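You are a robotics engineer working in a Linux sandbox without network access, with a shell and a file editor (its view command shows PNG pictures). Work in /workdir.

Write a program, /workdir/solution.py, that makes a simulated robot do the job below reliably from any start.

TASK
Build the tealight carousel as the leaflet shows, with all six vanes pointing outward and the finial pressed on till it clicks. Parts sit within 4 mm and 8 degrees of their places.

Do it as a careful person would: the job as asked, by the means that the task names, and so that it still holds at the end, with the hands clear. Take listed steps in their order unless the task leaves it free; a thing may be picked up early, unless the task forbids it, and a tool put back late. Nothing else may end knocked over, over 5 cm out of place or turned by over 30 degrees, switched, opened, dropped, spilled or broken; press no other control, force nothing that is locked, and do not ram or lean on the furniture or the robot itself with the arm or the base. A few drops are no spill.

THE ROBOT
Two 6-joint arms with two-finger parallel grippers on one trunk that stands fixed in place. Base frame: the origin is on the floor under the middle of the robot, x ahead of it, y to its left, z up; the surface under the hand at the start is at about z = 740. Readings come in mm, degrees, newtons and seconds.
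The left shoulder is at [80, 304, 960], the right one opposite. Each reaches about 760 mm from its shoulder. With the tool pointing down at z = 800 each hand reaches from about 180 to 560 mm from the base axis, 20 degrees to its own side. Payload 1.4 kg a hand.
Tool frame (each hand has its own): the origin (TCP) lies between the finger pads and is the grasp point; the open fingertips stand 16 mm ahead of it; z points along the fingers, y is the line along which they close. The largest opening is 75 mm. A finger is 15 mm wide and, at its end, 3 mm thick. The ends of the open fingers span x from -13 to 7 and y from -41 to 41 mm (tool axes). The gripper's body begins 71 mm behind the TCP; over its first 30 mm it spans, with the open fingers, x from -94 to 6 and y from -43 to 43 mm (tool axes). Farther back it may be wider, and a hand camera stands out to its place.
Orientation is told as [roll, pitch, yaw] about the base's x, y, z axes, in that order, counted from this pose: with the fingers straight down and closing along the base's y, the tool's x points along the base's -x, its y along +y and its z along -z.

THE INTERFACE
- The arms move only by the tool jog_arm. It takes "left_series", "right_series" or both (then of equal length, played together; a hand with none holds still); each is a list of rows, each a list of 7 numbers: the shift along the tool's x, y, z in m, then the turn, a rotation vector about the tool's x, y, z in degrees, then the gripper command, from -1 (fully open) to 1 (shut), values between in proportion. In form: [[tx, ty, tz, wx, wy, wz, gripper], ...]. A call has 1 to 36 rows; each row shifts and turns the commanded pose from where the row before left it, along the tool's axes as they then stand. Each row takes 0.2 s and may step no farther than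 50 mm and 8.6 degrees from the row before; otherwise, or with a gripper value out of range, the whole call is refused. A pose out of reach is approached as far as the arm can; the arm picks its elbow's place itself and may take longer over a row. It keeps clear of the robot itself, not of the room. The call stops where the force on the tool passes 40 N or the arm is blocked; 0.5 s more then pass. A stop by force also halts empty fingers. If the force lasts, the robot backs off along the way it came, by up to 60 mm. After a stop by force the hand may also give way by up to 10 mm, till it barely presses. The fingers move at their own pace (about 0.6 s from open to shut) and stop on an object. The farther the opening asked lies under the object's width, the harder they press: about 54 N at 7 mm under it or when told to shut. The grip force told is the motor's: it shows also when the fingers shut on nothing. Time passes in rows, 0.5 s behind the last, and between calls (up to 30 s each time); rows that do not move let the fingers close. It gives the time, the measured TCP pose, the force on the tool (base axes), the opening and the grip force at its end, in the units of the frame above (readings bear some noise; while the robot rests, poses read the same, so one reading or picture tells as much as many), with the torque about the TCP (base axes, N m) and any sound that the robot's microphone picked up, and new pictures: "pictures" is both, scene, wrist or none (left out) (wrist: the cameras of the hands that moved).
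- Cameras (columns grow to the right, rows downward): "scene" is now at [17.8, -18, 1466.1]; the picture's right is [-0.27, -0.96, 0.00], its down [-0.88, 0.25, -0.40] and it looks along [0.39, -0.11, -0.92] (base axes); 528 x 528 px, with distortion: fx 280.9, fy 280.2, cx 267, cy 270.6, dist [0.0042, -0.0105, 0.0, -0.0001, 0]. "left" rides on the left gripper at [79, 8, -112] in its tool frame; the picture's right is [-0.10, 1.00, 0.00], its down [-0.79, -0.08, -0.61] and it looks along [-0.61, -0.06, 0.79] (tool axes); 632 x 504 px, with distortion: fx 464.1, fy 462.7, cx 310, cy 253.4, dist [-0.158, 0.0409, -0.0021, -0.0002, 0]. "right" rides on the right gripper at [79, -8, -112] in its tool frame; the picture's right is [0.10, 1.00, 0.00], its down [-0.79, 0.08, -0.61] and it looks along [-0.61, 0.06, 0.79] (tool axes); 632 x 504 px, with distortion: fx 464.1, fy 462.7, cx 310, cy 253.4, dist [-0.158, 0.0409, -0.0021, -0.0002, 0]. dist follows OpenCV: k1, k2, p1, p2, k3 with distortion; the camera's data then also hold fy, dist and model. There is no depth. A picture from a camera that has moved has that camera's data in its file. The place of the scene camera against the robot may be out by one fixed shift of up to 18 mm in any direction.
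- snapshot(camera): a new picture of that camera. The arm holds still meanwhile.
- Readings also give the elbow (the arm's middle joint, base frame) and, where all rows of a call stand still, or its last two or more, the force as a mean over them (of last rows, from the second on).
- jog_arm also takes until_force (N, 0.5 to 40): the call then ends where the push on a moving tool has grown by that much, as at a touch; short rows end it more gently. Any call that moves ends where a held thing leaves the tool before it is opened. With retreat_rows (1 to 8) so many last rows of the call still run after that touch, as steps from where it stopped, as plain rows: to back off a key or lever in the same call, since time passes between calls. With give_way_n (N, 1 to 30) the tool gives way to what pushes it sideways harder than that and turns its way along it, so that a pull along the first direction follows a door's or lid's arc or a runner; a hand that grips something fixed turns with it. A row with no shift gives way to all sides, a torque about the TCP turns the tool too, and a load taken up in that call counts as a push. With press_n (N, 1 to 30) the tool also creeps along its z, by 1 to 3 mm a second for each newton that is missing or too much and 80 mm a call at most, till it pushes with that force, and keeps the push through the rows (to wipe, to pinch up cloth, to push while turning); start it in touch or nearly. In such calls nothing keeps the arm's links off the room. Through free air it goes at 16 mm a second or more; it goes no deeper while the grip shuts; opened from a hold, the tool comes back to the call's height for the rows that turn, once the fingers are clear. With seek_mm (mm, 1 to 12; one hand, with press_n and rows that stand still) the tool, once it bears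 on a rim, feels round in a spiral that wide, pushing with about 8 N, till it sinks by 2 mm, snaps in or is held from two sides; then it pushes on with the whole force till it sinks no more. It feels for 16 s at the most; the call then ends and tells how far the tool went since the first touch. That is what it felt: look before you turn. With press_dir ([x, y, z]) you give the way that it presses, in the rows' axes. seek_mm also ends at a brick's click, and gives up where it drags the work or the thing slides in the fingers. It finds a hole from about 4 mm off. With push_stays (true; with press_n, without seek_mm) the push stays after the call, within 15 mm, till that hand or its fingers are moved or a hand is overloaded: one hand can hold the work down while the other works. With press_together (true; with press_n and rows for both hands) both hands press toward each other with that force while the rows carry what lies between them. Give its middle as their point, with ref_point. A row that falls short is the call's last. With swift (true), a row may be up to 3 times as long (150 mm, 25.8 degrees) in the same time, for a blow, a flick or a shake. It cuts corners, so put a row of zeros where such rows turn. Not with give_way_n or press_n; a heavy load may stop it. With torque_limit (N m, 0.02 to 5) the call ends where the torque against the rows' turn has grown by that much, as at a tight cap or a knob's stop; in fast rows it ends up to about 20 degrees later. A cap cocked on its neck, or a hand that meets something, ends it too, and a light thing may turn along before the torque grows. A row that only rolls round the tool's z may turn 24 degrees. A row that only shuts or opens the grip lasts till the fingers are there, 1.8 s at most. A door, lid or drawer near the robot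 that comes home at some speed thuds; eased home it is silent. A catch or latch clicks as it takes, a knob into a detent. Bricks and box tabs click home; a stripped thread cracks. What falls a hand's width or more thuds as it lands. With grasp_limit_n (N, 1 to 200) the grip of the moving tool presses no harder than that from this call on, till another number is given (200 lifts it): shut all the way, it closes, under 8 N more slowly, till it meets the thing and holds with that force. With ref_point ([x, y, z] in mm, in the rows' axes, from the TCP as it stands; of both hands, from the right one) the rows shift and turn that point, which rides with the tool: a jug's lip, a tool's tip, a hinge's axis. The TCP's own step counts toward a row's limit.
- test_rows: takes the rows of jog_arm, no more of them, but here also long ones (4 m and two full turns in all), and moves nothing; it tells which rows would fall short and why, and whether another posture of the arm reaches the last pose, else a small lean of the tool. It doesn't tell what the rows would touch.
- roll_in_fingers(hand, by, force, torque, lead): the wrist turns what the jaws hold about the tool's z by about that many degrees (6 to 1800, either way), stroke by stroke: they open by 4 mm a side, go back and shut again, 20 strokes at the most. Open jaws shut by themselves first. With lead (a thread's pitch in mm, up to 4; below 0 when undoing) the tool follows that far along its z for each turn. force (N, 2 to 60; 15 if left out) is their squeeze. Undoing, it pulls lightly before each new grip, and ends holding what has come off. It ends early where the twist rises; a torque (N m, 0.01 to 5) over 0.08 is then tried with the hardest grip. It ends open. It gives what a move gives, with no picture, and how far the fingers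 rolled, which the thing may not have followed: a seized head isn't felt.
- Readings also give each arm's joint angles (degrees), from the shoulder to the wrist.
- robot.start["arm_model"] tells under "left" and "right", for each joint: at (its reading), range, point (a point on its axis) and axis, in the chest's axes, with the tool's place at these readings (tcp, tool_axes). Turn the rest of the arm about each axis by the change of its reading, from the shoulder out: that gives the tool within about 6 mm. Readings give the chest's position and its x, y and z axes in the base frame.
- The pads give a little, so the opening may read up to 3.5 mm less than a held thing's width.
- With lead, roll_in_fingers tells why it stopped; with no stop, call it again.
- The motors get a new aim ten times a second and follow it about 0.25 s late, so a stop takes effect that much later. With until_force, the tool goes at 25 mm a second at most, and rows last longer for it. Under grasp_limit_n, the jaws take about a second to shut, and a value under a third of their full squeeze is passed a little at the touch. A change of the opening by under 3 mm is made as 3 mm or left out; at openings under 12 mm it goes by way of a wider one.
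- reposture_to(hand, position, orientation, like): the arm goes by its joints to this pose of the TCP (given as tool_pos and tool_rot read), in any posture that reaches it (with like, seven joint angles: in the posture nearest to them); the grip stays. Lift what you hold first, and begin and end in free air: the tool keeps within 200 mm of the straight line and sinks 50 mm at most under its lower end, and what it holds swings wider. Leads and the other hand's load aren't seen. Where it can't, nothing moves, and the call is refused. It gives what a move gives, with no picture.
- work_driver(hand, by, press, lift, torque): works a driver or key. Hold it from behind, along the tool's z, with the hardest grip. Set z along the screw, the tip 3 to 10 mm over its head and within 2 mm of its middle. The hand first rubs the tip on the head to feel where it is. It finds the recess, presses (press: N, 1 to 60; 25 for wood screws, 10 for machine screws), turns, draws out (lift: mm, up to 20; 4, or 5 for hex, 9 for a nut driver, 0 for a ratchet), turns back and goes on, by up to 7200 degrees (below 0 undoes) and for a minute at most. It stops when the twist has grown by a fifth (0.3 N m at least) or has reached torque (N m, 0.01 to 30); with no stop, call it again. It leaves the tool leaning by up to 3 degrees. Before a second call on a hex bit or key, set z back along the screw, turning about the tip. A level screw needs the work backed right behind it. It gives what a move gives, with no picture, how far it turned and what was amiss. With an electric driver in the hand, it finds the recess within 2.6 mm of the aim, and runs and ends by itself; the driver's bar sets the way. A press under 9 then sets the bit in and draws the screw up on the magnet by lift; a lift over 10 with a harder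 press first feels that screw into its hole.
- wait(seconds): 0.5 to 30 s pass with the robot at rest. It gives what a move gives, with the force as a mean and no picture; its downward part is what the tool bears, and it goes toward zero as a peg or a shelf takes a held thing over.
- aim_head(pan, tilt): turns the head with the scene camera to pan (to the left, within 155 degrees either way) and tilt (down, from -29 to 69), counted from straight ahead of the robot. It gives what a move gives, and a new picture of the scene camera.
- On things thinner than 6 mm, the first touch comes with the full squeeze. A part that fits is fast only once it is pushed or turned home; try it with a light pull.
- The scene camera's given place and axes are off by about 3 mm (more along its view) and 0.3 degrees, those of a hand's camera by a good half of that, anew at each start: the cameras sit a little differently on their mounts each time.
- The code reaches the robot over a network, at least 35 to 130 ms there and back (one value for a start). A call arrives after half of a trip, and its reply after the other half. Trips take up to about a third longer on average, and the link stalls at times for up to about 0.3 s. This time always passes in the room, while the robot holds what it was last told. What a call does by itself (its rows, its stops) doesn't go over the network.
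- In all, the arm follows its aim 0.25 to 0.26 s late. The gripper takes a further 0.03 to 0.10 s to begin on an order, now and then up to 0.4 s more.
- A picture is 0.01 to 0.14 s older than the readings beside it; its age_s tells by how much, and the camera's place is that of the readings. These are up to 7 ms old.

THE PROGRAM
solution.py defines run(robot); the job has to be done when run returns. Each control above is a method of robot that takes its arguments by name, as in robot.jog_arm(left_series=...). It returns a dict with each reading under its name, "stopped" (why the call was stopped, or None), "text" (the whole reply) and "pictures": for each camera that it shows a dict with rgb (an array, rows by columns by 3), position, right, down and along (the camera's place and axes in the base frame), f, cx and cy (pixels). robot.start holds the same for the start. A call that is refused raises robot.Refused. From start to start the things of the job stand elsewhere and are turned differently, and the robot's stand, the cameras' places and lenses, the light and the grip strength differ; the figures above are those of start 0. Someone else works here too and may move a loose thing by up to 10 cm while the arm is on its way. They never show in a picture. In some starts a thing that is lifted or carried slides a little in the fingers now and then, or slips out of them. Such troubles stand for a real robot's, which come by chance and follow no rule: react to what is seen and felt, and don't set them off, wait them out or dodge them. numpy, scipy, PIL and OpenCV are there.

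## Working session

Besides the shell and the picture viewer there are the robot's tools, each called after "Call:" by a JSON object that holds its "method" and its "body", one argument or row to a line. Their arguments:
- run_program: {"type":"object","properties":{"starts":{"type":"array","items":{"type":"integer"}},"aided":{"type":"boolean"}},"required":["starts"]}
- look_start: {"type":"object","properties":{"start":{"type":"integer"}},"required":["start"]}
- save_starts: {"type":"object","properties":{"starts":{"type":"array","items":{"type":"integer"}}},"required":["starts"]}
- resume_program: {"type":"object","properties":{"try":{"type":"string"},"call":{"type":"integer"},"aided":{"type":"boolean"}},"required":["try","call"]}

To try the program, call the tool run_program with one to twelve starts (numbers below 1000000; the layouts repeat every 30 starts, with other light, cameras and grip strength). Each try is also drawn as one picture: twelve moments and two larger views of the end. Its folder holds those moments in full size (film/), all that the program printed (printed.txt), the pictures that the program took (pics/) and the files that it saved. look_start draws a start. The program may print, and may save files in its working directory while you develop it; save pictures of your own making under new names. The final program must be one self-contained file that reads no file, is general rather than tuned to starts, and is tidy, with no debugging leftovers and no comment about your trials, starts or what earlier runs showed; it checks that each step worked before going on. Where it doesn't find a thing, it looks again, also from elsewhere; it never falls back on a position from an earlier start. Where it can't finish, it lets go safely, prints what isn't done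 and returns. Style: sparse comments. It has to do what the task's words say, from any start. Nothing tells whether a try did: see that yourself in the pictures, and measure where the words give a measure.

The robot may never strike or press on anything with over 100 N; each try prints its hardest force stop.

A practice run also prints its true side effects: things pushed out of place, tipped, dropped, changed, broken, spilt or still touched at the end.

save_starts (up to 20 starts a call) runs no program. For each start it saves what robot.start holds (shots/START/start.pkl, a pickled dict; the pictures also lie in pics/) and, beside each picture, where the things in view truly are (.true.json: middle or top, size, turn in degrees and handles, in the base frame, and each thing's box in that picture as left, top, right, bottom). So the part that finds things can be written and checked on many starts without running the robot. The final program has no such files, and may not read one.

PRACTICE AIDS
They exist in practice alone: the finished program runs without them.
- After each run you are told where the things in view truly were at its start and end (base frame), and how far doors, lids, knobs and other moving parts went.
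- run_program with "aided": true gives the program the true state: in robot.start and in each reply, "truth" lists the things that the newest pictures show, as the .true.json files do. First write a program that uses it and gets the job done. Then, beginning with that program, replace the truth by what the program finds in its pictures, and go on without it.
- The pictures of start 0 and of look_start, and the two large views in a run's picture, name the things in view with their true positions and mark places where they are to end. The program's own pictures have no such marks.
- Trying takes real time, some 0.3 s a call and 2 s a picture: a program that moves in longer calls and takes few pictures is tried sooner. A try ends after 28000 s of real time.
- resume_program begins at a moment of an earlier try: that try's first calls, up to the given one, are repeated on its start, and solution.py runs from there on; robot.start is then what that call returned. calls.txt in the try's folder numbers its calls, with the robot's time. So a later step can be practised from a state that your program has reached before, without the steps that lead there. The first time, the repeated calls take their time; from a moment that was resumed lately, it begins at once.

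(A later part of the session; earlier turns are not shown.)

```bash
cd /workdir && sed -n 1,420p src/job.py
```

```text
HANDY = 25  # degrees left of the line from the right shoulder to the hub: there a vane is set in most easily
FINIAL_RIM = 10.9


class Grip:
    """How a kind of part is held: which point of the fingers meets it at what height, and from which sides."""

    def __init__(self, depths, height, width, leans, best, force=200, lift=30, hover=(70, 0), spare=26,
                 turns=range(0, 360, 10), offsets=(0,), sways=(0,)):
        self.width, self.force, self.lift, self.hover, self.opening = width, force, lift, hover, min(width + spare, 60)
        self.poses, self.costs = [], []
        for turn, lean, offset, sway, depth in itertools.product(turns, leans, offsets, sways, np.ravel(depths)):
            pinch = shift(0, offset, height(lean) if callable(height) else height) @ pose(ry(sway))
            self.poses.append(pinch @ pointing(turn, lean) @ shift(0.3 * (10 - depth), 0, -depth))
            self.costs.append(0.4 * abs(lean - best) + 0.5 * abs(sway) + 2.2 * (depth - np.min(depths)))
        self.poses, self.costs = np.array(self.poses), np.array(self.costs)

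    def before(self, grasp, share=1.0):
        return shift(z=share * self.hover[1]) @ grasp @ shift(z=-share * self.hover[0])


def below(top):
    """The lowest grip on a long part that leaves its top clear of the gripper's body."""
    return lambda lean: top + 8 - 64 / math.cos(math.radians(lean))


GRIPS = {
    TEALIGHT: Grip(12, 13.8, 38, range(0, 45, 5), 10, force=25),
    TURNTABLE: Grip(2, below(PIN_TOP), 8.8, range(10, 65, 5), 15, lift=40),
    POST: Grip(2, 126, 14, range(10, 50, 5), 15, lift=40),
    BEAM: Grip((4, 6, 8, 10), 6, 26, range(-20, 45, 10), 10, hover=(20, 45), spare=15, turns=(-90, 90),
               offsets=(-30, -20, 20, 30), sways=range(-25, 26, 5)),
    HUB: Grip(7, 30, 22, range(0, 45, 5), 15),
    VANE: Grip(10, 13, 13, range(0, 45, 5), 15, lift=40, hover=(15, 45), turns=(0,)),
    FINIAL: Grip(7, 15, 19, range(10, 50, 5), 15),
}


class Seat:
    """Where a part belongs on another, the heights at which it has to pass a rim, and how it may be turned."""

    def __init__(self, kind, parent, local, gates, turns=range(0, 360, 10), guides=None, swing=None):
        """Guides are the rods that make up the rim at each height; swing is the heading to leave the hub at."""
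        self.kind, self.parent, self.local, self.gates = kind, parent, local, gates
        self.guides, self.swing = guides or {}, swing
        self.depth, self.middles = max(gates, default=0), {gate: np.array([0, 0, gate]) for gate in gates}
        self.turns = np.array([spin(turn) for turn in turns])

    @property
    def pose(self):
        return self.local if self.parent is None else self.parent.pose @ self.local

    def offset(self, part):
        return (inv(self.pose) @ part.pose)[:3, 3]

    def gauge(self, part):
        """Notes where the part has to be to pass each rim; rods that it already sits on don't count, as it drags them."""
        for gate, rods in self.guides.items():
            if all(self.offset(part)[2] > top + 2 for top in self.guides if self.guides[top] == rods):
                tips = [apply(inv(self.pose) @ rod.pose, (0, 0, BEAM_HEIGHT + gate)) for rod in rods]
                self.middles[gate] = np.r_[np.mean(tips, axis=0)[:2], gate]

    def rims(self):
        """Points that a camera should see while the part goes in."""
        centres = [(*self.offset(rod)[:2], gate) for gate, rods in self.guides.items() for rod in rods]
        centres = centres or [(0, 0, self.depth + self.kind.skin[:, 2].min())]
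        return apply(self.pose, [rz(a) @ [14, 0, z] + at for at in centres for a in range(0, 360, 45) for z in (2, 12)])

    def swung(self, share=1.0):
        """The motion that turns the hub to its heading."""
        hub = self.parent.pose
        return hub @ spin(share * wrap(self.swing - heading(hub))) @ inv(hub)


class Job:
    def __init__(self, robot):
        self.robot = robot
        self.arms = [Arm(robot, side) for side in ("left", "right")]
        self.arms[0].partner, self.arms[1].partner = self.arms[::-1]
        self.bench = Bench(self.arms)
        self.spots, self.shunned, self.doubted, self.unseen = [], [], [], []
        self.attempt, self.random = 0, np.random.default_rng(0)

    def note(self, *args):
        pass

    def travel(self, arm, goal):
        if np.abs(goal - arm.q).max() < 0.5:
            return
        path = Room(self.bench, arm).route(goal)
        if path is None:
            self.park(arm.partner)
            path = Room(self.bench, arm).route(goal)
        if path is None:
            raise Trouble(f"the {arm.side} arm finds no way")
        arm.follow(path)

    def visit(self, arm, goal):
        """Takes an empty hand to a posture from which it is to look."""
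        self.travel(arm, goal)
        if arm.opening < WIDE_OPEN - 3:
            arm.fingers(WIDE_OPEN)

    def station(self, arm, inward, lean=10):
        """A posture high above the bench, swung so many degrees towards the other arm."""
        swing = inward if arm.side == "right" else -inward
        place = arm.chain.foot + rz(swing) @ [235, 0, 0]
        return arm.chain.ik(pointing(swing, lean, (place[0], place[1], self.bench.height + 290)))

    def park(self, arm):
        goal = self.station(arm, -25)
        if np.abs(goal - arm.q).max() > 3:
            path = Room(self.bench, arm).route(goal)
            if path is None:
                raise Trouble(f"the {arm.side} arm finds no way back")
            arm.follow(path)

    def make_way(self, arm, poses):
        """Parks the other arm if it is near to these poses of the hand."""
        if Room(self.bench, arm).apart(*arm.balls(arm.joints_for(poses), WIDE_OPEN, arm.load())).min() < 35:
            self.park(arm.partner)

    def scan(self, arm, goal, doubtful=()):
        """Looks for missing parts from one posture, and returns the known ones that it saw; doubtful ones may be dropped."""
        bench = self.bench
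        self.visit(arm, goal)
        fit = bench.look([arm], focus=doubtful)
        if bench.parts and not bench.sighted(fit, arm):
            return []
        seen = [part for part in bench.parts if bench.found(fit, part)]
        for part in doubtful:
            if bench.missed(fit, part) and part.loose:
                bench.lose(part)
        bench.discover(arm, fit.views[0][0])
        return seen or bench.parts[:1]

    def stations(self):
        left, right = self.arms
        for lean, step in ((10, 0), (24, 12), (0, -12), (17, 6)):
            for arm, angles in ((right, (25, 0, -25, -48)), (left, (45, 20, -5))):
                for angle in angles:
                    yield arm, self.station(arm, angle + step, lean)

    def survey(self):
        """Looks over the bench with both hands until every part has been seen from two places."""
        bench, sure = self.bench, set()
        for number, (arm, goal) in enumerate(self.stations()):
            seen = self.scan(arm, goal, [part for part in bench.parts if part not in sure])
            if seen:
                sure.update(seen)
                bench.regauge(arm)
            self.note('survey', arm.side, goal[0], [k.name for k in self.bench.missing()], [p.kind.name for p in bench.parts if p not in sure])
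            if not bench.missing() and (sure.issuperset(bench.parts) or number > 12):
                return bench.measure_area()
        raise Trouble("not found: " + ", ".join(kind.name for kind in bench.missing()))

    def glance(self, arm, goal):
        try:
            self.scan(arm, goal)
        except Trouble:
            arm.resync(0)

    def search(self, near):
        """Looks for a lost part, first around the place where it was last known."""
        bench = self.bench
        ring = np.array([rz(a) @ [70, 0, 0] + [near[0], near[1], bench.height + 30] for a in range(0, 360, 45)])
        free = sorted((arm for arm in self.arms if not arm.held), key=lambda arm: np.linalg.norm(arm.pose[:3, 3] - near))
        eye = None
        for arm in free * 2:
            goal = Room(bench, arm).viewpoint(ring, eye, (340, 420)) if bench.missing() else None
            if goal is not None:
                self.glance(arm, goal)
                eye = arm.eye
        for arm, goal in self.stations():
            if arm in free and bench.missing():
                self.glance(arm, goal)
        if bench.missing():
            raise Trouble("not found again: " + ", ".join(kind.name for kind in bench.missing()))

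    def review(self, parts):
        """Looks at the parts from other sides until each has been found, and returns those that haven't."""
        bench, eye = self.bench, None
        for arm in [arm for arm in self.arms if not arm.held] * 2:
            points = np.vstack([apply(part.pose, part.kind.sparse[::6]) for part in parts])
            goal = Room(bench, arm).viewpoint(points, arm.eye if eye is None else eye, (270, 340, 420))
            if goal is not None:
                self.visit(arm, goal)
                fit, eye = bench.look([arm], parts), arm.eye
                parts = [part for part in parts if not bench.found(fit, part)]
            if not parts:
                break
        return parts

    def ease(self, arm, poses):
        """The cost of each series of hand poses for the arm's joints; infinite where one is out of reach."""
        q = arm.joints_for(poses).reshape(*poses.shape[:-2], 6)
        margin = arm.chain.margin(q).min(0)
        strain = np.maximum(20 - margin, 0) + 0.7 * np.maximum(58 - q[..., 2].min(0), 0)
        return np.where(margin > 4, strain + 0.12 * (np.abs(q[0, ..., 5]) + np.abs(q[0, ..., 4] - 90)), np.inf)

    def clear(self, room, poses, opening):
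        q = room.arm.joints_for(poses[:3])
        return room.clearance(np.vstack([q, (q[0] + q[1:]) / 2]), opening).min()

    def placings(self, seat, grasps):
        """For each turn in the seat and each grasp: the hand's pose when seated, hovering, drawn back and swung round."""
        seated = (seat.pose @ seat.turns)[:, None] @ grasps
        poses = [seated, shift(z=seat.depth + 24) @ seated, seated @ shift(z=-40)]
        return np.array(poses if seat.swing is None else poses + [seat.swung() @ T for T in poses[::2]])

    def choose_grasp(self, part, seat, at=None):
        """The cost, arm and grasp that suit both the part's place and its seat best, or None."""
        grip, options = GRIPS[part.kind], []
        grasps = (part.pose if at is None else at) @ grip.poses
        picks = np.array([grasps, shift(z=grip.lift) @ grasps, grip.before(grasps)])
        shunned = sum(20 * (np.linalg.norm((grasps - T)[:, :3] * [40, 40, 40, 1], axis=(1, 2)) < 18) for T in self.shunned)
        for arm in self.arms:
            costs = self.ease(arm, picks) + grip.costs + shunned + 3 * max(self.attempt - 1, 0) * self.random.random(len(grasps))
            usable = np.nonzero(np.isfinite(costs))[0]
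            if len(usable):
                places = self.placings(seat, grip.poses[usable])
                totals = self.ease(arm, places) + costs[usable]
                room = Room(self.bench, arm, [part], alone=True)
                options += [(totals[t, k], room, usable[k], places[:, t, k]) for t, k in zip(*np.nonzero(np.isfinite(totals)))]
        best, gaps, tried = None, {}, 0
        for cost, room, k, places in sorted(options, key=lambda option: option[0]):
            if tried > 250 or (best and best[0] < cost):
                break
            if (room, k) not in gaps:
                gaps[room, k] = self.clear(room, picks[:, k], grip.opening)
            if gaps[room, k] > 0:
                tried += 1
                gap = min(gaps[room, k], self.clear(room, places, grip.width + 12))
                if gap > 0 and (best is None or cost + 2 * max(6 - gap, 0) < best[0]):
                    best = cost + 2 * max(6 - gap, 0), room.arm, grip.poses[k]
        return best

    def choose_turn(self, arm, seat):
        """The cost, turn in the seat and hand poses that suit the held part best, or None."""
        places = self.placings(seat, inv(arm.held.local)[None])[:, :, 0]
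        costs, room = np.minimum(self.ease(arm, places), 100), Room(self.bench, arm, alone=True)
        margins = arm.chain.margin(arm.joints_for(places).reshape(len(places), -1, 6)).min(0)
        options = []
        for k in np.nonzero(margins > -2)[0]:
            gap = self.clear(room, places[:, k], arm.opening + 12)
            if gap > -6:
                options.append((costs[k] + 3 * max(8 - gap, 0) + 5 * max(4 - margins[k], 0), seat.turns[k], places[:, k]))
        return min(options, key=lambda option: option[0], default=None)

    def halts(self, seat):
        """Free places on the bench where a part for the seat can be set down and gripped anew."""
        kind, bench, turns = seat.kind, self.bench, [heading(turn) for turn in seat.turns]
        if kind.holder:
            taken = [part.pose[:2, 3] for part in bench.all(kind) if part.loose]
            free = [holder for holder in bench.all(kind.holder) if all(math.dist(holder.pose[:2, 3], at) > 10 for at in taken)]
            return [Seat(kind, holder, np.eye(4), {VANE: [15.6], BEAM: []}.get(kind, [14]), turns) for holder in free]
        level = [spot for spot in self.spots if abs(spot[2, 3] - bench.height - kind.standing[2, 3]) < 4]
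        return [Seat(kind, None, spot, [], turns) for spot in level if bench.vacant(kind, spot)]

    def detour(self, part, seat):
        """Sets a part down where it can be gripped in a way that suits the seat; tells if there is such a place."""
        options = []
        for halt in self.halts(seat):
            first = self.choose_turn(part.parent, halt) if part.held else self.choose_grasp(part, halt)
            second = first and self.choose_grasp(part, seat, halt.pose)
            if second:
                options.append((first[0] + second[0], first, halt))
        if options:
            _, first, halt = min(options, key=lambda option: option[0])
            self.place(part.parent if part.held else self.lift(self.grab(part, *first[1:])), halt)
            part.attach(None, part.pose)
        return bool(options)

    def fetch(self, seat):
        """Has a part ready in a hand for the seat, and returns that arm."""
        for arm in self.arms:
            if arm.held and not ((self.attempt == 3 or not self.choose_turn(arm, seat)) and self.detour(arm.held, seat)):
                return arm
        for _ in range(2):
            loose = [part for part in self.bench.all(seat.kind) if part.loose]
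            choices = [(*choice, part) for part in loose for choice in [self.choose_grasp(part, seat)] if choice]
            if choices:
                _, arm, grasp, part = min(choices, key=lambda choice: choice[0])
                return self.lift(self.grab(part, arm, grasp))
            if not any(self.detour(part, seat) for part in loose):
                break
        raise Trouble(f"the {seat.kind.name} can't be reached")

    def check(self, arm, part):
        """Looks at a part that is about to be gripped."""
        fit = self.bench.look([arm], focus=[part])
        self.bench.refind(fit)
        if part.loose and part in self.bench.parts and self.bench.missed(fit, part):
            self.bench.part_from_holder(part)
            self.bench.lose(part)
        if part not in self.bench.parts or self.bench.missed(fit, part):
            raise Trouble(f"the {part.kind.name} is not where it was")
        if self.bench.astray(fit, 0.55):
            raise Trouble(f"the {arm.side} hand has lost its bearings")

    def grab(self, part, arm, grasp):
        grip = GRIPS[part.kind]
        self.note('GRASP', part.kind.name, arm.side, tilt(grasp @ pose(DOWN)), heading(part.pose @ grasp @ pose(DOWN)))
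        self.shunned.append(part.pose @ grasp)
        arm.fingers(grip.opening)
        self.make_way(arm, np.array([part.pose @ grasp, shift(z=grip.lift) @ part.pose @ grasp, grip.before(part.pose @ grasp)]))
        self.travel(arm, arm.joints_for(grip.before(part.pose @ grasp)))
        self.check(arm, part)
        arm.line(grip.before(part.pose @ grasp, 0.4))
        self.check(arm, part)
        for _ in range(4):
            free = arm.reach(part.pose @ grasp, grip.before(part.pose @ grasp, 0.35), 1.6)
            self.check(arm, part)
            miss = (arm.pose - part.pose @ grasp)[:3, 3]
            there = np.linalg.norm(miss) < 3 and miss[2] > -2
            if there or not free:
                break
        if not there:
            raise Trouble(f"the hand doesn't get to the {part.kind.name}")
        local, place = inv(arm.pose) @ part.pose, shift(*part.pose[:3, 3]) @ spin(heading(part.pose))
        arm.fingers(0, grasp_limit_n=grip.force)
        self.note('opening', arm.opening, miss)
        if not arm.holds(part) or arm.opening > grip.width + 5:
            raise Trouble(f"the fingers missed the {part.kind.name}")
        self.shunned.clear()
        if part.loose and not part.kind.holder:
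            self.spots.append(place)
        self.bench.part_from_holder(part)
        local[1, 3] -= apply(local, grasp[:3, 3])[1]
        arm.held = part
        part.attach(arm, local)
        return arm

    def lift(self, arm):
        arm.line(shift(z=GRIPS[arm.held.kind].lift) @ arm.pose, pace=6)
        self.bench.look([arm])
        return arm

    def watch(self, arm, points, poses):
        """Brings the other hand's camera to where it sees the points from the side, clear of these hand poses."""
        other = arm.partner
        goal = Room(self.bench, other, ahead=arm.joints_for(poses)).viewpoint(points, arm.eye)
        if goal is None:
            return [arm]
        if np.abs(goal - other.q).max() > 3:
            self.visit(other, goal)
        return [arm, other]

    def hand_at(self, arm, seat, turn, offset):
        return seat.pose @ shift(*offset) @ turn @ inv(arm.held.local)

    def inspect(self, eyes, seat, touched=False):
        fit = self.bench.look(eyes, self.bench.frame_parts() if touched else (), [seat.parent] if seat.parent else [])
        if seat.parent and self.bench.missed(fit, seat.parent):
            self.doubted = [seat.parent]
            raise Trouble(f"the {seat.parent.kind.name} is not where it was")

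    def place(self, arm, seat):
        part, choice = arm.held, self.choose_turn(arm, seat)
        if not choice:
            raise Trouble(f"the {part.kind.name}'s seat is out of reach")
        _, turn, poses = choice
        self.make_way(arm, poses)
        self.travel(arm, arm.joints_for(shift(z=4) @ poses[1]))
        foot = part.kind.sparse[np.linalg.norm(part.kind.sparse, axis=1) < 25]
        eyes = self.watch(arm, np.vstack([seat.rims(), apply(part.pose, foot)]), poses)
        self.inspect(eyes, seat)
        self.note('hover', offset_of(part, seat), len(eyes))
        try:
            self.insert(arm, seat, turn, eyes)
        except Trouble:
            if not arm.snapped:
                raise
        self.let_go(arm, seat, turn, eyes)
        for _ in range(2):
            if part.seated and part.kind is not FINIAL and part.askew and not self.review([part]) and part.askew:
                self.take_again([part], seat.swing, push=True)
        return part

    def insert(self, arm, seat, turn, eyes):
        """Taps the part lightly on each rim, correcting by sight, until it has slipped past; then lowers it home."""
        part, taps, plunge, arm.snapped = arm.held, 0, 3.5, False

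        def hand(offset):
            return self.hand_at(arm, seat, turn, offset)

        seat.gauge(part)
        while True:
            height = seat.offset(part)[2]
            ahead = [gate for gate in seat.gates if height > gate - 1.6]
            if not ahead:
                break
            if taps > 6 + 3 * len(seat.gates):
                raise Trouble(f"the {part.kind.name} doesn't go in")
            gate = ahead[0]
            room = min([23] + [passed - gate - 7 for passed in seat.gates if passed > gate])
            if gate < seat.depth and height > gate + room:
                self.sink(arm, seat, turn, seat.middles[gate] + [0, 0, room - 4])
                self.inspect(eyes, seat, True)
                seat.gauge(part)
            arm.reach(hand(seat.middles[gate] + [0, 0, 6]), hand(seat.middles[gate] + [0, 0, room]), 1.3, part.local[:3, 3], 3)
            self.inspect(eyes, seat, height < gate + 3 or gate < seat.depth)
            seat.gauge(part)
            self.note('poised', gate, offset_of(part, seat), seat.middles[gate])
            aim = seat.middles[gate] + rz(137 * taps) @ [0.6 * (taps > len(seat.gates)), 0, 0]
            arm.approach(hand(aim - [0, 0, plunge]), hand(aim + [0, 0, 14]), part.local[:3, 3], True)
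            self.note('tap', seat.offset(part) - aim, arm.force)
            self.inspect(eyes, seat, True)
            self.note('seen', gate, offset_of(part, seat), seat.middles[gate])
            taps, plunge = taps + 1, min(plunge + 1.5, 7) if seat.offset(part)[2] > gate + 0.7 else max(plunge - 0.5, 3.5)
        snaps = part.kind is FINIAL and seat.parent is not None
        for push in (1.5, 4, 7):
            self.sink(arm, seat, turn, (0, 0, 0), push)
            self.inspect(eyes, seat, True)
            self.note('sunk', offset_of(part, seat))
            if seat.offset(part)[2] < (4.5 if snaps else 1.5):
                break
        else:
            if seat.offset(part)[2] > 0.6 * min(seat.gates, default=8):
                raise Trouble(f"the {part.kind.name} doesn't go home")
```

```bash
cd /workdir && sed -n 420,650p src/job.py
```

```text
                raise Trouble(f"the {part.kind.name} doesn't go home")
        if snaps:
            if not arm.snapped and not arm.press(part.local[:3, 3], range(8, 45, 4)):
                raise Trouble("the finial doesn't click")
            self.bench.look(eyes, self.bench.frame_parts())

    def sink(self, arm, seat, turn, goal, push=0.0):
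        """Lowers the part in steps as long as it follows, aiming at last so far below the goal."""
        part = arm.held
        for _ in range(14):
            before = seat.offset(part)[2]
            arm.line(self.hand_at(arm, seat, turn, (*goal[:2], max(before - 8, goal[2]) - push)), pace=3, free=False)
            now = seat.offset(part)
            self.note('sink', now, arm.force)
            if now[2] < goal[2] + 1 or now[2] > before - 1:
                break

    def upright(self, swing):
        """The hub's pose at a heading when the frame doesn't lean."""
        base = self.bench.all(BASE)[0].pose
        return base @ shift(z=HOLE_FLOOR + SHOULDER) @ spin(swing - heading(base))

    def square(self, swing):
        """The nearest heading of the hub at which its spokes lie as the leaflet shows them."""
        return swing + wrap(heading(self.bench.all(BASE)[0].pose) + 30 - swing, 60)

    def stray(self, hub, swing):
        """How far the hub has to go sideways and to turn to stand upright at a heading."""
        return (self.upright(swing) - hub.pose)[:3, 3] * [1, 1, 0], wrap(swing - heading(hub.pose))

    def steer(self, arm, seat, eyes):
        """With a part held in the hub, turns the hub to its heading and stands the frame upright."""
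        hub = seat.parent
        for _ in range(4):
            lean, by = self.stray(hub, seat.swing)
            self.note('STEER', lean, by, offset_of(arm.held, seat), truly(self.robot))
            if seat.kind is VANE:
                lean[2] = 1 - seat.offset(arm.held)[2]  # a vane that bears on the hub would tip it
            if np.linalg.norm(lean[:2]) < 2 and lean[2] > -1.3 and abs(by) < 2:
                return
            centre = hub.pose[:3, 3]
            righting = pose((self.upright(seat.swing) @ inv(hub.pose @ spin(by)))[:3, :3], centre + lean) @ shift(*-centre)
            poses = [righting @ seat.swung(share) @ arm.pose for share in np.linspace(0, 1, int(abs(by) / 10) + 2)[1:]]
            arm.follow(arm.joints_for(np.array(poses)), pace=6, free=False)
            self.bench.repose(hub, hub.local @ spin(by))
            if self.bench.missed(self.bench.look(eyes, self.bench.frame_parts()), hub):
                return

    def let_go(self, arm, seat, turn, eyes):
        part, bench = arm.held, self.bench
        if seat.swing is not None:
            with contextlib.suppress(Trouble):
                self.steer(arm, seat, eyes)
        arm.held = None
        part.attach(seat.parent, seat.local @ turn)
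        arm.fingers(arm.opening + 14)
        arm.line(arm.pose @ shift(z=-40), pace=8)
        fit = bench.look(eyes, [part, *(bench.frame_parts() if part.wobbly else ())])
        self.note('END', offset_of(part, seat), fit.match(part), truly(self.robot))
        if not bench.found(fit, part) and self.review([part]):
            bench.lose(part)
            raise Trouble(f"the {part.kind.name} has left its seat")

    def take_again(self, parts, swing, push=False):
        """Grips the handiest of some seated parts anew, to push it home or to steer the hub with it."""
        options = []
        for part in parts:
            seat = Seat(part.kind, part.parent, shift(*part.home) @ spin(heading(part.local)), [], (0,), swing=swing)
            choice = self.choose_grasp(part, seat)
            options += [(*choice, part, seat)] if choice else []
        self.note('AGAIN', [part.kind.name for part in parts], len(options), swing)
        if options:
            _, arm, grasp, part, seat = min(options, key=lambda option: option[0])
            poses = self.placings(seat, grasp[None])[:, 0, 0]
            self.make_way(arm, poses)
            self.travel(arm, arm.joints_for(GRIPS[part.kind].before(part.pose @ grasp)))
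            eyes = self.watch(arm, seat.rims(), poses)
            self.grab(part, arm, grasp)
            if push:
                self.insert(arm, seat, np.eye(4), eyes)
            self.let_go(arm, seat, np.eye(4), eyes)

    def withdraw(self):
        """Gets both hands clear of the parts after a step has gone wrong."""
        for arm in self.arms:
            if arm.held and not arm.holds(arm.held):
                self.bench.lose(arm.held)
            if not arm.held and arm.grip > 0.9:
                arm.fingers(arm.opening + 16)
            for _ in range(5):
                if Room(self.bench, arm, alone=True).gaps(arm.q, load=arm.load())[0, 0] > 10:
                    break
                arm.line(shift(z=25) @ arm.pose if arm.held else shift(z=10) @ arm.pose @ shift(z=-25), pace=6)

    def recover(self):
        self.withdraw()
        doubted, self.doubted = self.doubted, []
        if doubted:
            self.review(doubted)
        if self.bench.missing():
            self.search(self.bench.lost_at)

    def persist(self, step, *args):
        """Does a step, starting it afresh whenever it goes wrong."""
        for self.attempt in range(6):
            try:
                if self.attempt:
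                    self.recover()
                return step(*args)
            except Trouble as trouble:
                self.note('TROUBLE', trouble)
                last = trouble
        raise last

    def fit(self, seat):
        return self.place(self.fetch(seat), seat)

    def fit_vane(self, hub, handy):
        """Sets a vane in the free socket that lies nearest to the handy bearing, and swings the next socket there."""
        vanes = [vane for vane in self.bench.all(VANE) if vane.seated]
        free = [turn for turn in range(0, 360, 60) if all(abs(wrap(heading(vane.local) - turn)) > 30 for vane in vanes)]
        if not free:
            return
        turn = min(free, key=lambda turn: abs(wrap(heading(hub.pose) + turn + 10 - handy)))
        off = wrap(heading(hub.pose) + turn - handy)
        if vanes and abs(off) > (10 if self.attempt > 1 else 30) and not any(arm.held for arm in self.arms):
            return self.take_again(vanes, heading(hub.pose) - np.clip(off, -45, 45))
        swing = handy - turn - 60 if len(free) > 1 else self.square(handy - turn - 22)
        self.fit(Seat(VANE, hub, spin(turn) @ shift(SOCKET_RADIUS, 0, SOCKET_TOP), [15.6], (0,), swing=swing))

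    def verify(self, hub, finial):
        """Looks the carousel over with the hands clear, and rights it by the finial if it leans."""
        for again in (True, True, False):
            for arm in self.arms:
                self.park(arm)
            self.unseen = self.review([part for part in self.bench.parts if part.seated])
            swing = self.square(heading(hub.pose))
            lean, by = self.stray(hub, swing)
            self.note('VERIFY', lean, by, [p.kind.name for p in self.unseen], [p.kind.name for p in self.bench.parts if p.seated and p.askew], truly(self.robot))
            if not again or (np.linalg.norm(lean) < 3 and abs(by) < 5):
                break
            self.take_again([finial], swing)

    def put_back(self, arm):
        """Sets a held part down in a free holder or on a place that it came from."""
        halts = self.halts(Seat(arm.held.kind, None, np.eye(4), [], range(0, 360, arm.held.kind.period or 10)))
        halts = [halt for halt in halts if self.choose_turn(arm, halt)]
        if halts:
            part = self.place(arm, halts[0])
            part.attach(None, part.pose)

    def lay_down(self, arm):
        """Lowers a held part to a bare piece of the bench and lets go of it."""
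        bench, room = self.bench, Room(self.bench, arm, alone=True)
        low, high = bench.extent
        spots = apply(bench.axes, self.random.uniform(low, high, (300, 3)))
        poses = np.tile(arm.pose, (len(spots), 1, 1))
        poses[:, :3, 3] = spots
        poses[:, 2, 3] = bench.height + 1 + arm.pose[2, 3] - apply(arm.pose, arm.load())[:, 2].min()
        q = arm.joints_for(poses)
        best = poses[np.argmax(np.minimum(room.gaps(q, load=arm.load())[:, 0], 4 * arm.chain.margin(q)))]
        self.travel(arm, arm.joints_for(shift(z=60) @ best))
        arm.line(best, pace=5, free=False)
        part, arm.held = arm.held, None
        part.attach(None, part.pose)
        arm.fingers(arm.opening + 14)
        arm.line(shift(z=60) @ arm.pose, pace=8)

    def finish(self):
        """Lets go of whatever is still held, and clears the hands."""
        for arm in self.arms:
            for step in (self.put_back, self.lay_down, self.park, self.park):
                with contextlib.suppress(Trouble, self.robot.Refused):
                    self.withdraw()
                    if arm.held or step == self.park:
                        step(arm)

    def undone(self):
        """What is left to do."""
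        notes = []
        for kind in KINDS[1:]:
            good = [part for part in self.bench.all(kind) if part.seated and not part.askew and part not in self.unseen]
            if len(good) < kind.count:
                notes.append(f"{kind.name}: {len(good)} of {kind.count} in place")
        return notes

    def build(self):
        """Follows the leaflet, and yields the name of each step before it begins."""
        if not self.bench.parts:
            yield "finding the parts"
            self.survey()
        bench = self.bench
        base = bench.all(BASE)[0]

        def put(kind, parent, local, *args, **options):
            for part in bench.all(kind):
                if part.seated and np.allclose(part.home, local[:3, 3], atol=1):
                    return part
            return self.persist(self.fit, Seat(kind, parent, local, *args, **options))

        yield "tealights"
        for x, y in sorted(RINGS, key=lambda at: -apply(base.pose, (*at, 0))[0]):
            put(TEALIGHT, base, shift(x, y, SLAB), [6.2])
        yield "turntable"
        turntable = put(TURNTABLE, base, shift(z=HOLE_FLOOR), [14], heading(bench.axes) - heading(base.pose) + np.arange(0, 360, 120))
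        yield "posts"
        sides = sorted((-POST_SPAN, POST_SPAN), key=lambda y: apply(base.pose, (0, y, 0))[1])
        posts = [put(POST, base, shift(0, y, HOLE_FLOOR), [14]) for y in sides]
        yield "beam"
        guides = {PIN_TOP - BEAM_HEIGHT: [turntable], SHOULDER - BEAM_HEIGHT: [turntable], TENON: posts}
        put(BEAM, base, shift(z=HOLE_FLOOR + BEAM_HEIGHT), list(guides), (0, 180), guides)
        yield "hub"
        x, y, _ = base.pose[:3, 3] - self.arms[1].chain.foot
        handy = math.degrees(math.atan2(y, x)) + HANDY
        hub = put(HUB, turntable, shift(z=SHOULDER), [PIN_TOP - SHOULDER], handy - heading(turntable.pose) + np.arange(0, 360, 60))
        yield "vanes"
        for _ in range(14):
            self.persist(self.fit_vane, hub, handy)
        if not all(vane.seated for vane in bench.all(VANE)):
            raise Trouble("the free sockets can't be brought within reach")
        yield "finial"
        finial = put(FINIAL, hub, shift(z=HUB_HEIGHT), [FINIAL_RIM], swing=self.square(heading(hub.pose)))
        yield "last look"
        self.persist(self.verify, hub, finial)
```

```bash
cd /workdir && cat src/bench.py
```

```text
class Part:
    """A part on the bench, in a hand or in its seat: its pose is kept against whatever carries it."""

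    def __init__(self, kind, T):
        self.kind, self.shape = kind, kind.shape
        self.holder = kind.holder and kind.holder.shape
        self.attach(None, T)

    def attach(self, parent, local):
        self.parent, self.home = parent, local[:3, 3]
        self.local = self.rest = local

    @property
    def pose(self):
        return self.local if self.parent is None else self.parent.pose @ self.local

    @property
    def seated(self):
        return isinstance(self.parent, Part)

    @property
    def held(self):
        return isinstance(self.parent, Arm)

    @property
    def loose(self):
        return self.parent is None and self.kind.slack is not None

    @property
    def depth(self):
        return 1 + self.parent.depth if self.seated else 0

    @property
    def wobbly(self):
        """Whether the part stands in the frame, which leans as a whole at the least touch."""
        return self.seated and self.kind is not TEALIGHT

    @property
    def askew(self):
        """Whether a seated part sits high or aslant."""
        return self.local[2, 3] - self.home[2] > 2.8 or tilt(self.local) > 6.5

    @property
    def leeway(self):
        """How far the part may have got from its place once it was touched, in mm and degrees; in a hand, z is plumb."""
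        if self.held:
            return 0.5, 0.6, 4, 1.8, 6, 3.5
        return self.kind.slack if self.seated else (7, 7, 0.6, 1.5, 1.5, 10)

    @property
    def play(self):
        """How far it may be from its place otherwise."""
        if self.held:
            return 0.2, 0.15, 0.5, 0.4, 0.9, 0.4
        if self.seated:
            return np.maximum(0.2 * np.array(self.kind.slack), 0.25)
        return 1.5, 1.5, 0.4, self.kind.sway, self.kind.sway, 1.5

    def guesses(self):
        """Other poses, against its carrier, that the part may have taken."""
        if self.held:
            return [pose(ry(angle)) @ self.local for angle in (-12, 12, -24, 24)]
        if self.seated and self.kind in (TURNTABLE, HUB):
            return [self.local @ spin(way * angle) for angle in range(20, 181 if self.kind is HUB else 61, 20) for way in (1, -1)]
        return [self.local @ shift(z=height) for height in (5, 10)] if self.seated else []

    def moved(self, local, aside):
        """Takes a measured pose, and expects it next time as far as the part is free to move; a hand's own camera,
        without a view from aside, can't tell how far away its load is."""
        free = self.held | (np.array(self.leeway) >= 2)
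        if aside or not self.held or np.abs(twist(inv(self.rest) @ local) * [1, 1, 1, 60, 60, 60]).max() > 2:
            self.rest = nudged(self.rest, free * twist(inv(self.rest) @ local))
        self.local = local


class Bench:
    """What is known of the parts and the hands, kept up to date from the hand cameras."""

    def __init__(self, arms):
        self.arms = arms
        self.parts, self.sightings = [], []
        self.height, self.lost_at = 745.0, None
        self.axes, self.extent = np.eye(4), np.array([(0, -900, 0), (900, 900, 0)])

    def all(self, kind):
        return [part for part in self.parts if part.kind is kind]

    def frame_parts(self):
        return [part for part in self.parts if part.seated and part.kind in FRAME]

    def missing(self):
        return [kind for kind in KINDS if len(self.all(kind)) < kind.count]

    def part_from_holder(self, part):
        """Makes a part's holder a thing of its own, which stays where it is."""
        if part.holder:
            part.holder = None
            self.parts.append(Part(part.kind.holder, shift(*part.pose[:3, 3]) @ spin(heading(part.pose))))

    def lose(self, part):
        self.lost_at = part.pose[:3, 3]
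        self.parts.remove(part)
        if part.held:
            part.parent.held = None

    def solids(self, but=()):
        return [(part.pose, shape) for part in self.parts for shape in (part.shape, part.holder) if shape and part not in but]

    def hidden(self, arm, hand, points):
        """Which points are out of sight from one arm's camera with the hand at this pose."""
        other, eye = arm.partner, apply(hand, arm.mount[:3, 3])
        bodies = self.solids() + [(hand, hand_shape(WIDE_OPEN, arm.side)), (other.pose, hand_shape(other.opening, other.side))]
        return np.any([shape.hides(apply(inv(T), eye), apply(inv(T), points)) for T, shape in bodies], axis=0)

    def headroom(self, points):
        """The gap to the bench and the robot's trunk; beside the parts counts as cluttered, behind them as walled."""
        x, y, _ = np.moveaxis(apply(inv(self.axes), points), -1, 0)
        low, high = self.extent
        aside = np.maximum(low[1] - y, y - high[1])
        above = points[..., 2] - self.height
        return np.min([above, np.maximum(70 - aside, above - 120), high[0] + 65 - x, trunk_gap(points) - 6], axis=0)

    def measure_area(self):
        self.axes = spin(wrap(heading(self.all(BASE)[0].pose), 180))
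        points = np.vstack([apply(inv(self.axes) @ part.pose, part.kind.sparse) for part in self.parts])
        self.extent = points.min(0), points.max(0)

    def regauge(self, arm):
        """Notes where a hand has found itself, then shifts and turns the map to suit all such readings."""
        self.sightings.append((arm.read, arm.pose))
        read, seen = np.array(self.sightings).transpose(1, 0, 2, 3)
        a, b = ((T[:, :3, 3] - T[:, :3, 3].mean(0)) @ [1, 1j, 0] for T in (read, seen))
        turns = np.radians([heading(r @ inv(s)) for r, s in self.sightings])
        R = rz(np.angle(np.sum(a * b.conj() + 130 ** 2 * np.exp(1j * turns)), deg=True))
        G = pose(R, read[:, :3, 3].mean(0) - R @ seen[:, :3, 3].mean(0))
        self.sightings = [(r, G @ s) for r, s in self.sightings]
        self.height += G[2, 3]
        for part in self.parts:
            part.local, part.rest = G @ part.local, G @ part.rest
        for other in self.arms:
            if other.seen_at is not None:
                other.error = inv(other.read) @ G @ other.pose

    def model(self, pictures, spreads, astray=()):
        fit = Fit()
        for arm in self.arms:
            fit.add(arm, arm.pose, spread=(7, 7, 7, 2.5, 2.5, 2.5) if arm in astray else arm.doubt() if arm in pictures else None)
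            fit.block(arm, hand_shape(arm.opening, arm.side), 1.0 if arm in pictures else 6.0)
        for arm, picture in pictures.items():
            fit.view(picture, arm, arm.mount)
        for part in sorted(self.parts, key=lambda part: part.depth):
            spread = spreads.get(part, part.play)
            fit.add(part, part.pose, part.shape, spread, part.parent, part.rest)
            if part.held:
                fit.ties.pop()
                x, _, z = -part.parent.pose[2, :3]
                pinch = pose(ry(math.degrees(math.atan2(x, z))), (0, 0, 8))
                fit.tie(part.parent, part, inv(part.rest) @ pinch, spread, pinch)
            if part.holder:
                fit.block(part, part.holder, -0.1)
        for beam in (part for part in self.all(BEAM) if part.seated):
            for rod in (part for part in self.all(POST) + self.all(TURNTABLE) if part.seated):
                hole = inv(beam.pose) @ rod.pose @ shift(z=BEAM_HEIGHT)
                hole[:3, 3] = 0, POST_SPAN * round(hole[1, 3] / POST_SPAN), 0
                fit.tie(rod, beam, hole, (0.5, 0.5, 1, 90, 90, 90), shift(z=BEAM_HEIGHT))
        return fit

    def look(self, arms, unsure=(), focus=(), pictures=None):
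        """Locates hands and parts in fresh pictures; the unsure parts may have moved, those in focus must be found."""
        pictures = pictures or {arm: arm.picture() for arm in arms}
        wanted = [part for part in self.parts if part.held or part in focus or part in unsure]
        fits = [self.locate(pictures, unsure)]
        amiss = [part for part in wanted if self.missed(fits[0], part, 0.72)]
        astray = self.astray(fits[0])
        if amiss or astray:
            unsure = [*unsure, *amiss, *self.frame_parts()]
            fits.append(self.locate(pictures, unsure, astray))
            if len(pictures) > 1:
                fits.append(self.locate(pictures, unsure, astray, late=[arm for arm in pictures if arm.held]))
            fits.append(self.relocate(max(fits, key=Fit.merit), pictures, unsure))
        merits = [fit.merit() for fit in fits]
        merits[0] += 5 + 0.02 * abs(merits[0])
        fit = self.absorb(fits[np.argmax(merits)])
        for part in sorted(wanted, key=lambda part: -part.depth):
            if self.missed(fit, part, 0.6):
                fit = self.guess(fit, pictures, part)
        return fit

    def relocate(self, fit, pictures, unsure):
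        """Starts afresh from where a fit has left the hands that are still astray, as long as that helps."""
        errors = {arm: arm.error for arm in pictures}
        while self.astray(fit, 0.75):
            for arm in pictures:
                arm.error = inv(arm.read) @ fit.poses[arm]
            other = self.locate(pictures, unsure, self.astray(fit, 0.75))
            if other.merit() < fit.merit() + 10:
                break
            fit = other
        for arm, error in errors.items():
            arm.error = error
        return fit

    def guess(self, fit, pictures, part):
        """Tries other poses for a part that a fit has missed, and returns the best fit."""
        best = part.local
        for local in part.guesses():
            self.repose(part, local)
            other = self.locate(pictures, [part])
            if other.merit() > fit.merit() + 8:
                fit, best = other, local
        self.repose(part, best)
        return self.absorb(fit)

    def repose(self, part, local):
        """Changes a part's pose; only the hub takes its riders along."""
        change = inv(part.local) @ local
        part.local, part.rest = local, part.rest @ change
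        for rider in self.parts:
            if rider.parent is part and part.kind is TURNTABLE:
                rider.local, rider.rest = inv(change) @ rider.local, inv(change) @ rider.rest

    def locate(self, pictures, unsure, astray=(), late=()):
        """Fits the hands to the steady parts, then the other parts; the late hands are placed by their load first."""
        fit = self.model(pictures, {part: part.leeway for part in unsure}, astray)
        frame = self.frame_parts()
        groups = [[part for part in self.parts if part.wobbly]] if any(part in frame for part in unsure) else []
        groups += [[part] for part in self.parts if part.held or (part in unsure and part not in frame)]
        standing = [part for part in self.parts if not part.held]
        known = [part for part in standing if not any(part in group for group in groups)]
        fit.muted = [(view, part) for view in fit.views if view[1] in late for part in standing]
        for view in fit.views:
            if view[1].doubt()[3] > 0.25 or view[1] in astray:
                fit.search(known, [view])
        for group in groups:
            fit.solve((3, 2.5), known).search(group)
            known = known + group
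        if fit.muted:
            fit.solve()
            fit.muted = []
            fit.search(standing, [view for view in fit.views if view[1] in late])
        return fit.solve()

    def absorb(self, fit):
        sighted = [arm for arm in self.arms if self.sighted(fit, arm)]
        for arm in self.arms:
            if arm in sighted or (arm.partner in sighted and arm.held and self.found(fit, arm.held)):
                arm.error, arm.seen_at = inv(arm.read) @ fit.poses[arm], arm.q
        found = [part for part in self.parts if self.found(fit, part) and (sighted or part.held)]
        for part in self.parts:
            if part in found or (part in self.frame_parts() and any(other.wobbly for other in found)):
                local = fit.poses[part] if part.parent is None else inv(fit.poses[part.parent]) @ fit.poses[part]
                aside = [hits for (k, name), (hits, _) in fit.scores.items() if name is part and fit.views[k][1] is not part.parent]
                part.moved(local, sum(aside) > 10)
        return fit

    @staticmethod
    def sighting(fit, arm):
        """The share of the standing parts' edges that an arm's camera has found, and their number."""
        scores = [score for (k, part), score in fit.scores.items() if fit.views[k][1] is arm and not part.held]
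        hits, count = np.sum([(0, 0)] + scores, axis=0)
        return hits / max(count, 1), count

    def astray(self, fit, least=0.65):
        """The arms whose pictures disagree with the map."""
        return [arm for _, arm, _ in fit.views if self.sighting(fit, arm)[0] < least and self.sighting(fit, arm)[1] > 30]

    def sighted(self, fit, arm):
        share, count = self.sighting(fit, arm)
        return share > 0.55 and share * count > 35

    @staticmethod
    def found(fit, part):
        share, count = fit.match(part)
        return share > 0.55 and count > 12 and fit.firmness(part) > 0.22

    @staticmethod
    def missed(fit, part, least=0.4):
        share, count = fit.match(part)
        return count > 20 and (share < least or fit.firmness(part) < 0.4 * least)

    def discover(self, arm, picture, kinds=KINDS):
        """Adds the missing parts that a picture shows."""
        for kind in kinds:
            if kind not in self.missing() or MISTAKEN_FOR.get(kind) in self.missing() or (kind is not BASE and not self.parts):
                continue
            for T in self.propose(arm, picture, kind):
                if kind in self.missing() and self.vacant(kind, T):
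                    self.confirm(arm, picture, Part(kind, T))

    def refind(self, fit):
        """Looks in the same pictures for the loose parts that a fit has missed."""
        for picture, arm, _ in fit.views:
            for part in [part for part in self.parts if part.loose and self.missed(fit, part, 0.3) and self.sighted(fit, arm)]:
                self.part_from_holder(part)
                self.parts.remove(part)
                self.discover(arm, picture, [part.kind])
                if part.kind in self.missing():
                    self.parts.append(part)

    def vacant(self, kind, T):
        pts = apply(T, kind.skin[::1 + len(kind.skin) // 150])
        others = [part for part in self.parts if part.kind is not kind.holder]
        return all(np.mean(part.shape.distances(apply(inv(part.pose), pts)).min(0) < 3) < 0.15 for part in others)

    def open_pixels(self, arm, picture, but=None):
        """Where the picture shows neither a hand nor a known part."""
        back = inv(arm.pose @ arm.mount)
        bodies = self.solids([but]) + [(other.pose, hand_shape(other.opening, other.side)) for other in self.arms]
        covered = np.max([picture.silhouette(back @ T, shape) for T, shape in bodies], axis=0)
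        covered[int(0.83 * picture.height):] = 1
        return cv2.dilate(covered, np.ones((5, 5), np.uint8)) == 0

    def propose(self, arm, picture, kind):
        """Poses on the bench at which a part's paints would explain the picture, best first."""
        camera, shares, clear = arm.pose @ arm.mount, picture.paint_shares(), self.open_pixels(arm, picture)
        random = np.random.default_rng(0)
        standing = shift(z=self.height) @ kind.standing
        probes = {paint: [apply(standing, pts) for pts in pair] for paint, pair in kind.probes.items()}

        def score(places):
            turn = np.exp(1j * places[:, 2:])
            total, seen = 0, 0
            for paint, pair in probes.items():
                for pts, sign in zip(pair, (1, -1)):
                    flat = (pts[:, 0] + 1j * pts[:, 1]) * turn + places[:, :1] + 1j * places[:, 1:2]
                    uv, ok = picture.project(apply(inv(camera), np.stack([flat.real, flat.imag, pts[:, 2] + 0 * flat.real], -1)))
                    u, v = np.int32(uv.round() * ok[..., None]).transpose(2, 0, 1)
                    ok &= clear[v, u]
                    total = total + sign * ((shares[paint][v, u] * ok).sum(1) + (sign < 0) * 2) / (ok.sum(1) + 3)
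                    seen = seen + ok.mean(1)
            return total / len(probes) * np.clip(seen / len(probes) / 1.4, 0, 1)

        paint = kind.paint
        by_mat = cv2.blur(shares[MAT], (61, 61)) > 0.15
        v, u = np.nonzero((shares[paint] > 0.6) & clear & by_mat)
        if len(u) < 25:
            return []
        pick = random.integers(len(u), size=3000)
        rays = picture.rays(np.c_[u[pick], v[pick]]) @ camera[:3, :3].T
        anchors = probes[paint][0][random.integers(len(probes[paint][0]), size=len(pick))]
        hits = camera[:3, 3] + rays * ((anchors[:, 2] - camera[2, 3]) / np.minimum(rays[:, 2], -0.05))[:, None]
        turns = random.uniform(0, math.radians(kind.period), len(pick))
        flat = hits[:, 0] + 1j * hits[:, 1] - (anchors[:, 0] + 1j * anchors[:, 1]) * np.exp(1j * turns)
        places = np.c_[flat.real, flat.imag, turns]
        size = np.linalg.norm(probes[paint][0][:, :2], axis=1).max()
        for step in (8, 5, 3, 2, 1, 0):
            scores = score(places)
            order, best = np.argsort(-scores), []
            while len(order) and len(best) < (kind.count + 4) * (4 if step > 4 else 1):
                best.append(order[0])
                apart = places[order] - places[order[0]]
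                apart[:, 2] = 0.8 * size * wrap(apart[:, 2], math.radians(kind.period or 1))
                order = order[np.linalg.norm(apart, axis=1) > (12 if step > 4 else 25)]
            leaders, scores = places[best], scores[best]
            jitter = random.normal(size=(1200, 3)) * step * np.array([1, 1, (kind.period > 0) * 1.5 / size])
            places = np.vstack([leaders, leaders[random.integers(len(leaders), size=1200)] + jitter])
        return [pose(rz(math.degrees(turn)), (x, y, 0)) @ standing for (x, y, turn), s in zip(leaders, scores) if s > 0.3]

    def confirm(self, arm, picture, part):
        """Keeps a proposed part if its edges and paints are there."""
        first = part.kind is BASE and arm.seen_at is None
        if len(self.all(part.kind.holder)) + sum(other.holder is part.holder for other in self.parts) >= part.kind.count:
            part.holder = None
        self.parts.append(part)
        fit = self.model({arm: picture}, {part: (8, 8, 8 if first else 0.5, part.kind.sway, part.kind.sway, 7)})
        fit.tie(part, arm, inv(arm.pose) @ part.pose, (9, 9, 9, 9, 9, 9))
        fit.solve((2.5, 2), self.parts[:-1]).search([part])
        fit.ties.pop()
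        fit.solve((5, 4, 3, 2.5, 2, 1.5))
        share, count = fit.match(part)
        back = inv(fit.camera(fit.views[0])) @ fit.poses[part]
        paint = part.kind.paint
        pixels = (picture.silhouette(back, part.shape, paint) > 0)
        shown = pixels & self.open_pixels(arm, picture, part)
        painted = picture.paint_shares()[paint][shown].sum() / max(shown.sum(), 1)
        good = self.found(fit, part) and fit.firmness(part) > 0.4 and min(painted, shown.sum() / (pixels.sum() + 1)) > 0.55
        self.note(part, share, count, fit.firmness(part), painted, shown.sum() / max(pixels.sum(), 1), good)
        if not good:
            self.parts.pop()
            return
        if first:
            self.height = part.rest[2, 3] = fit.poses[part][2, 3]
        self.absorb(fit)

    def note(self, *args):
        pass
```

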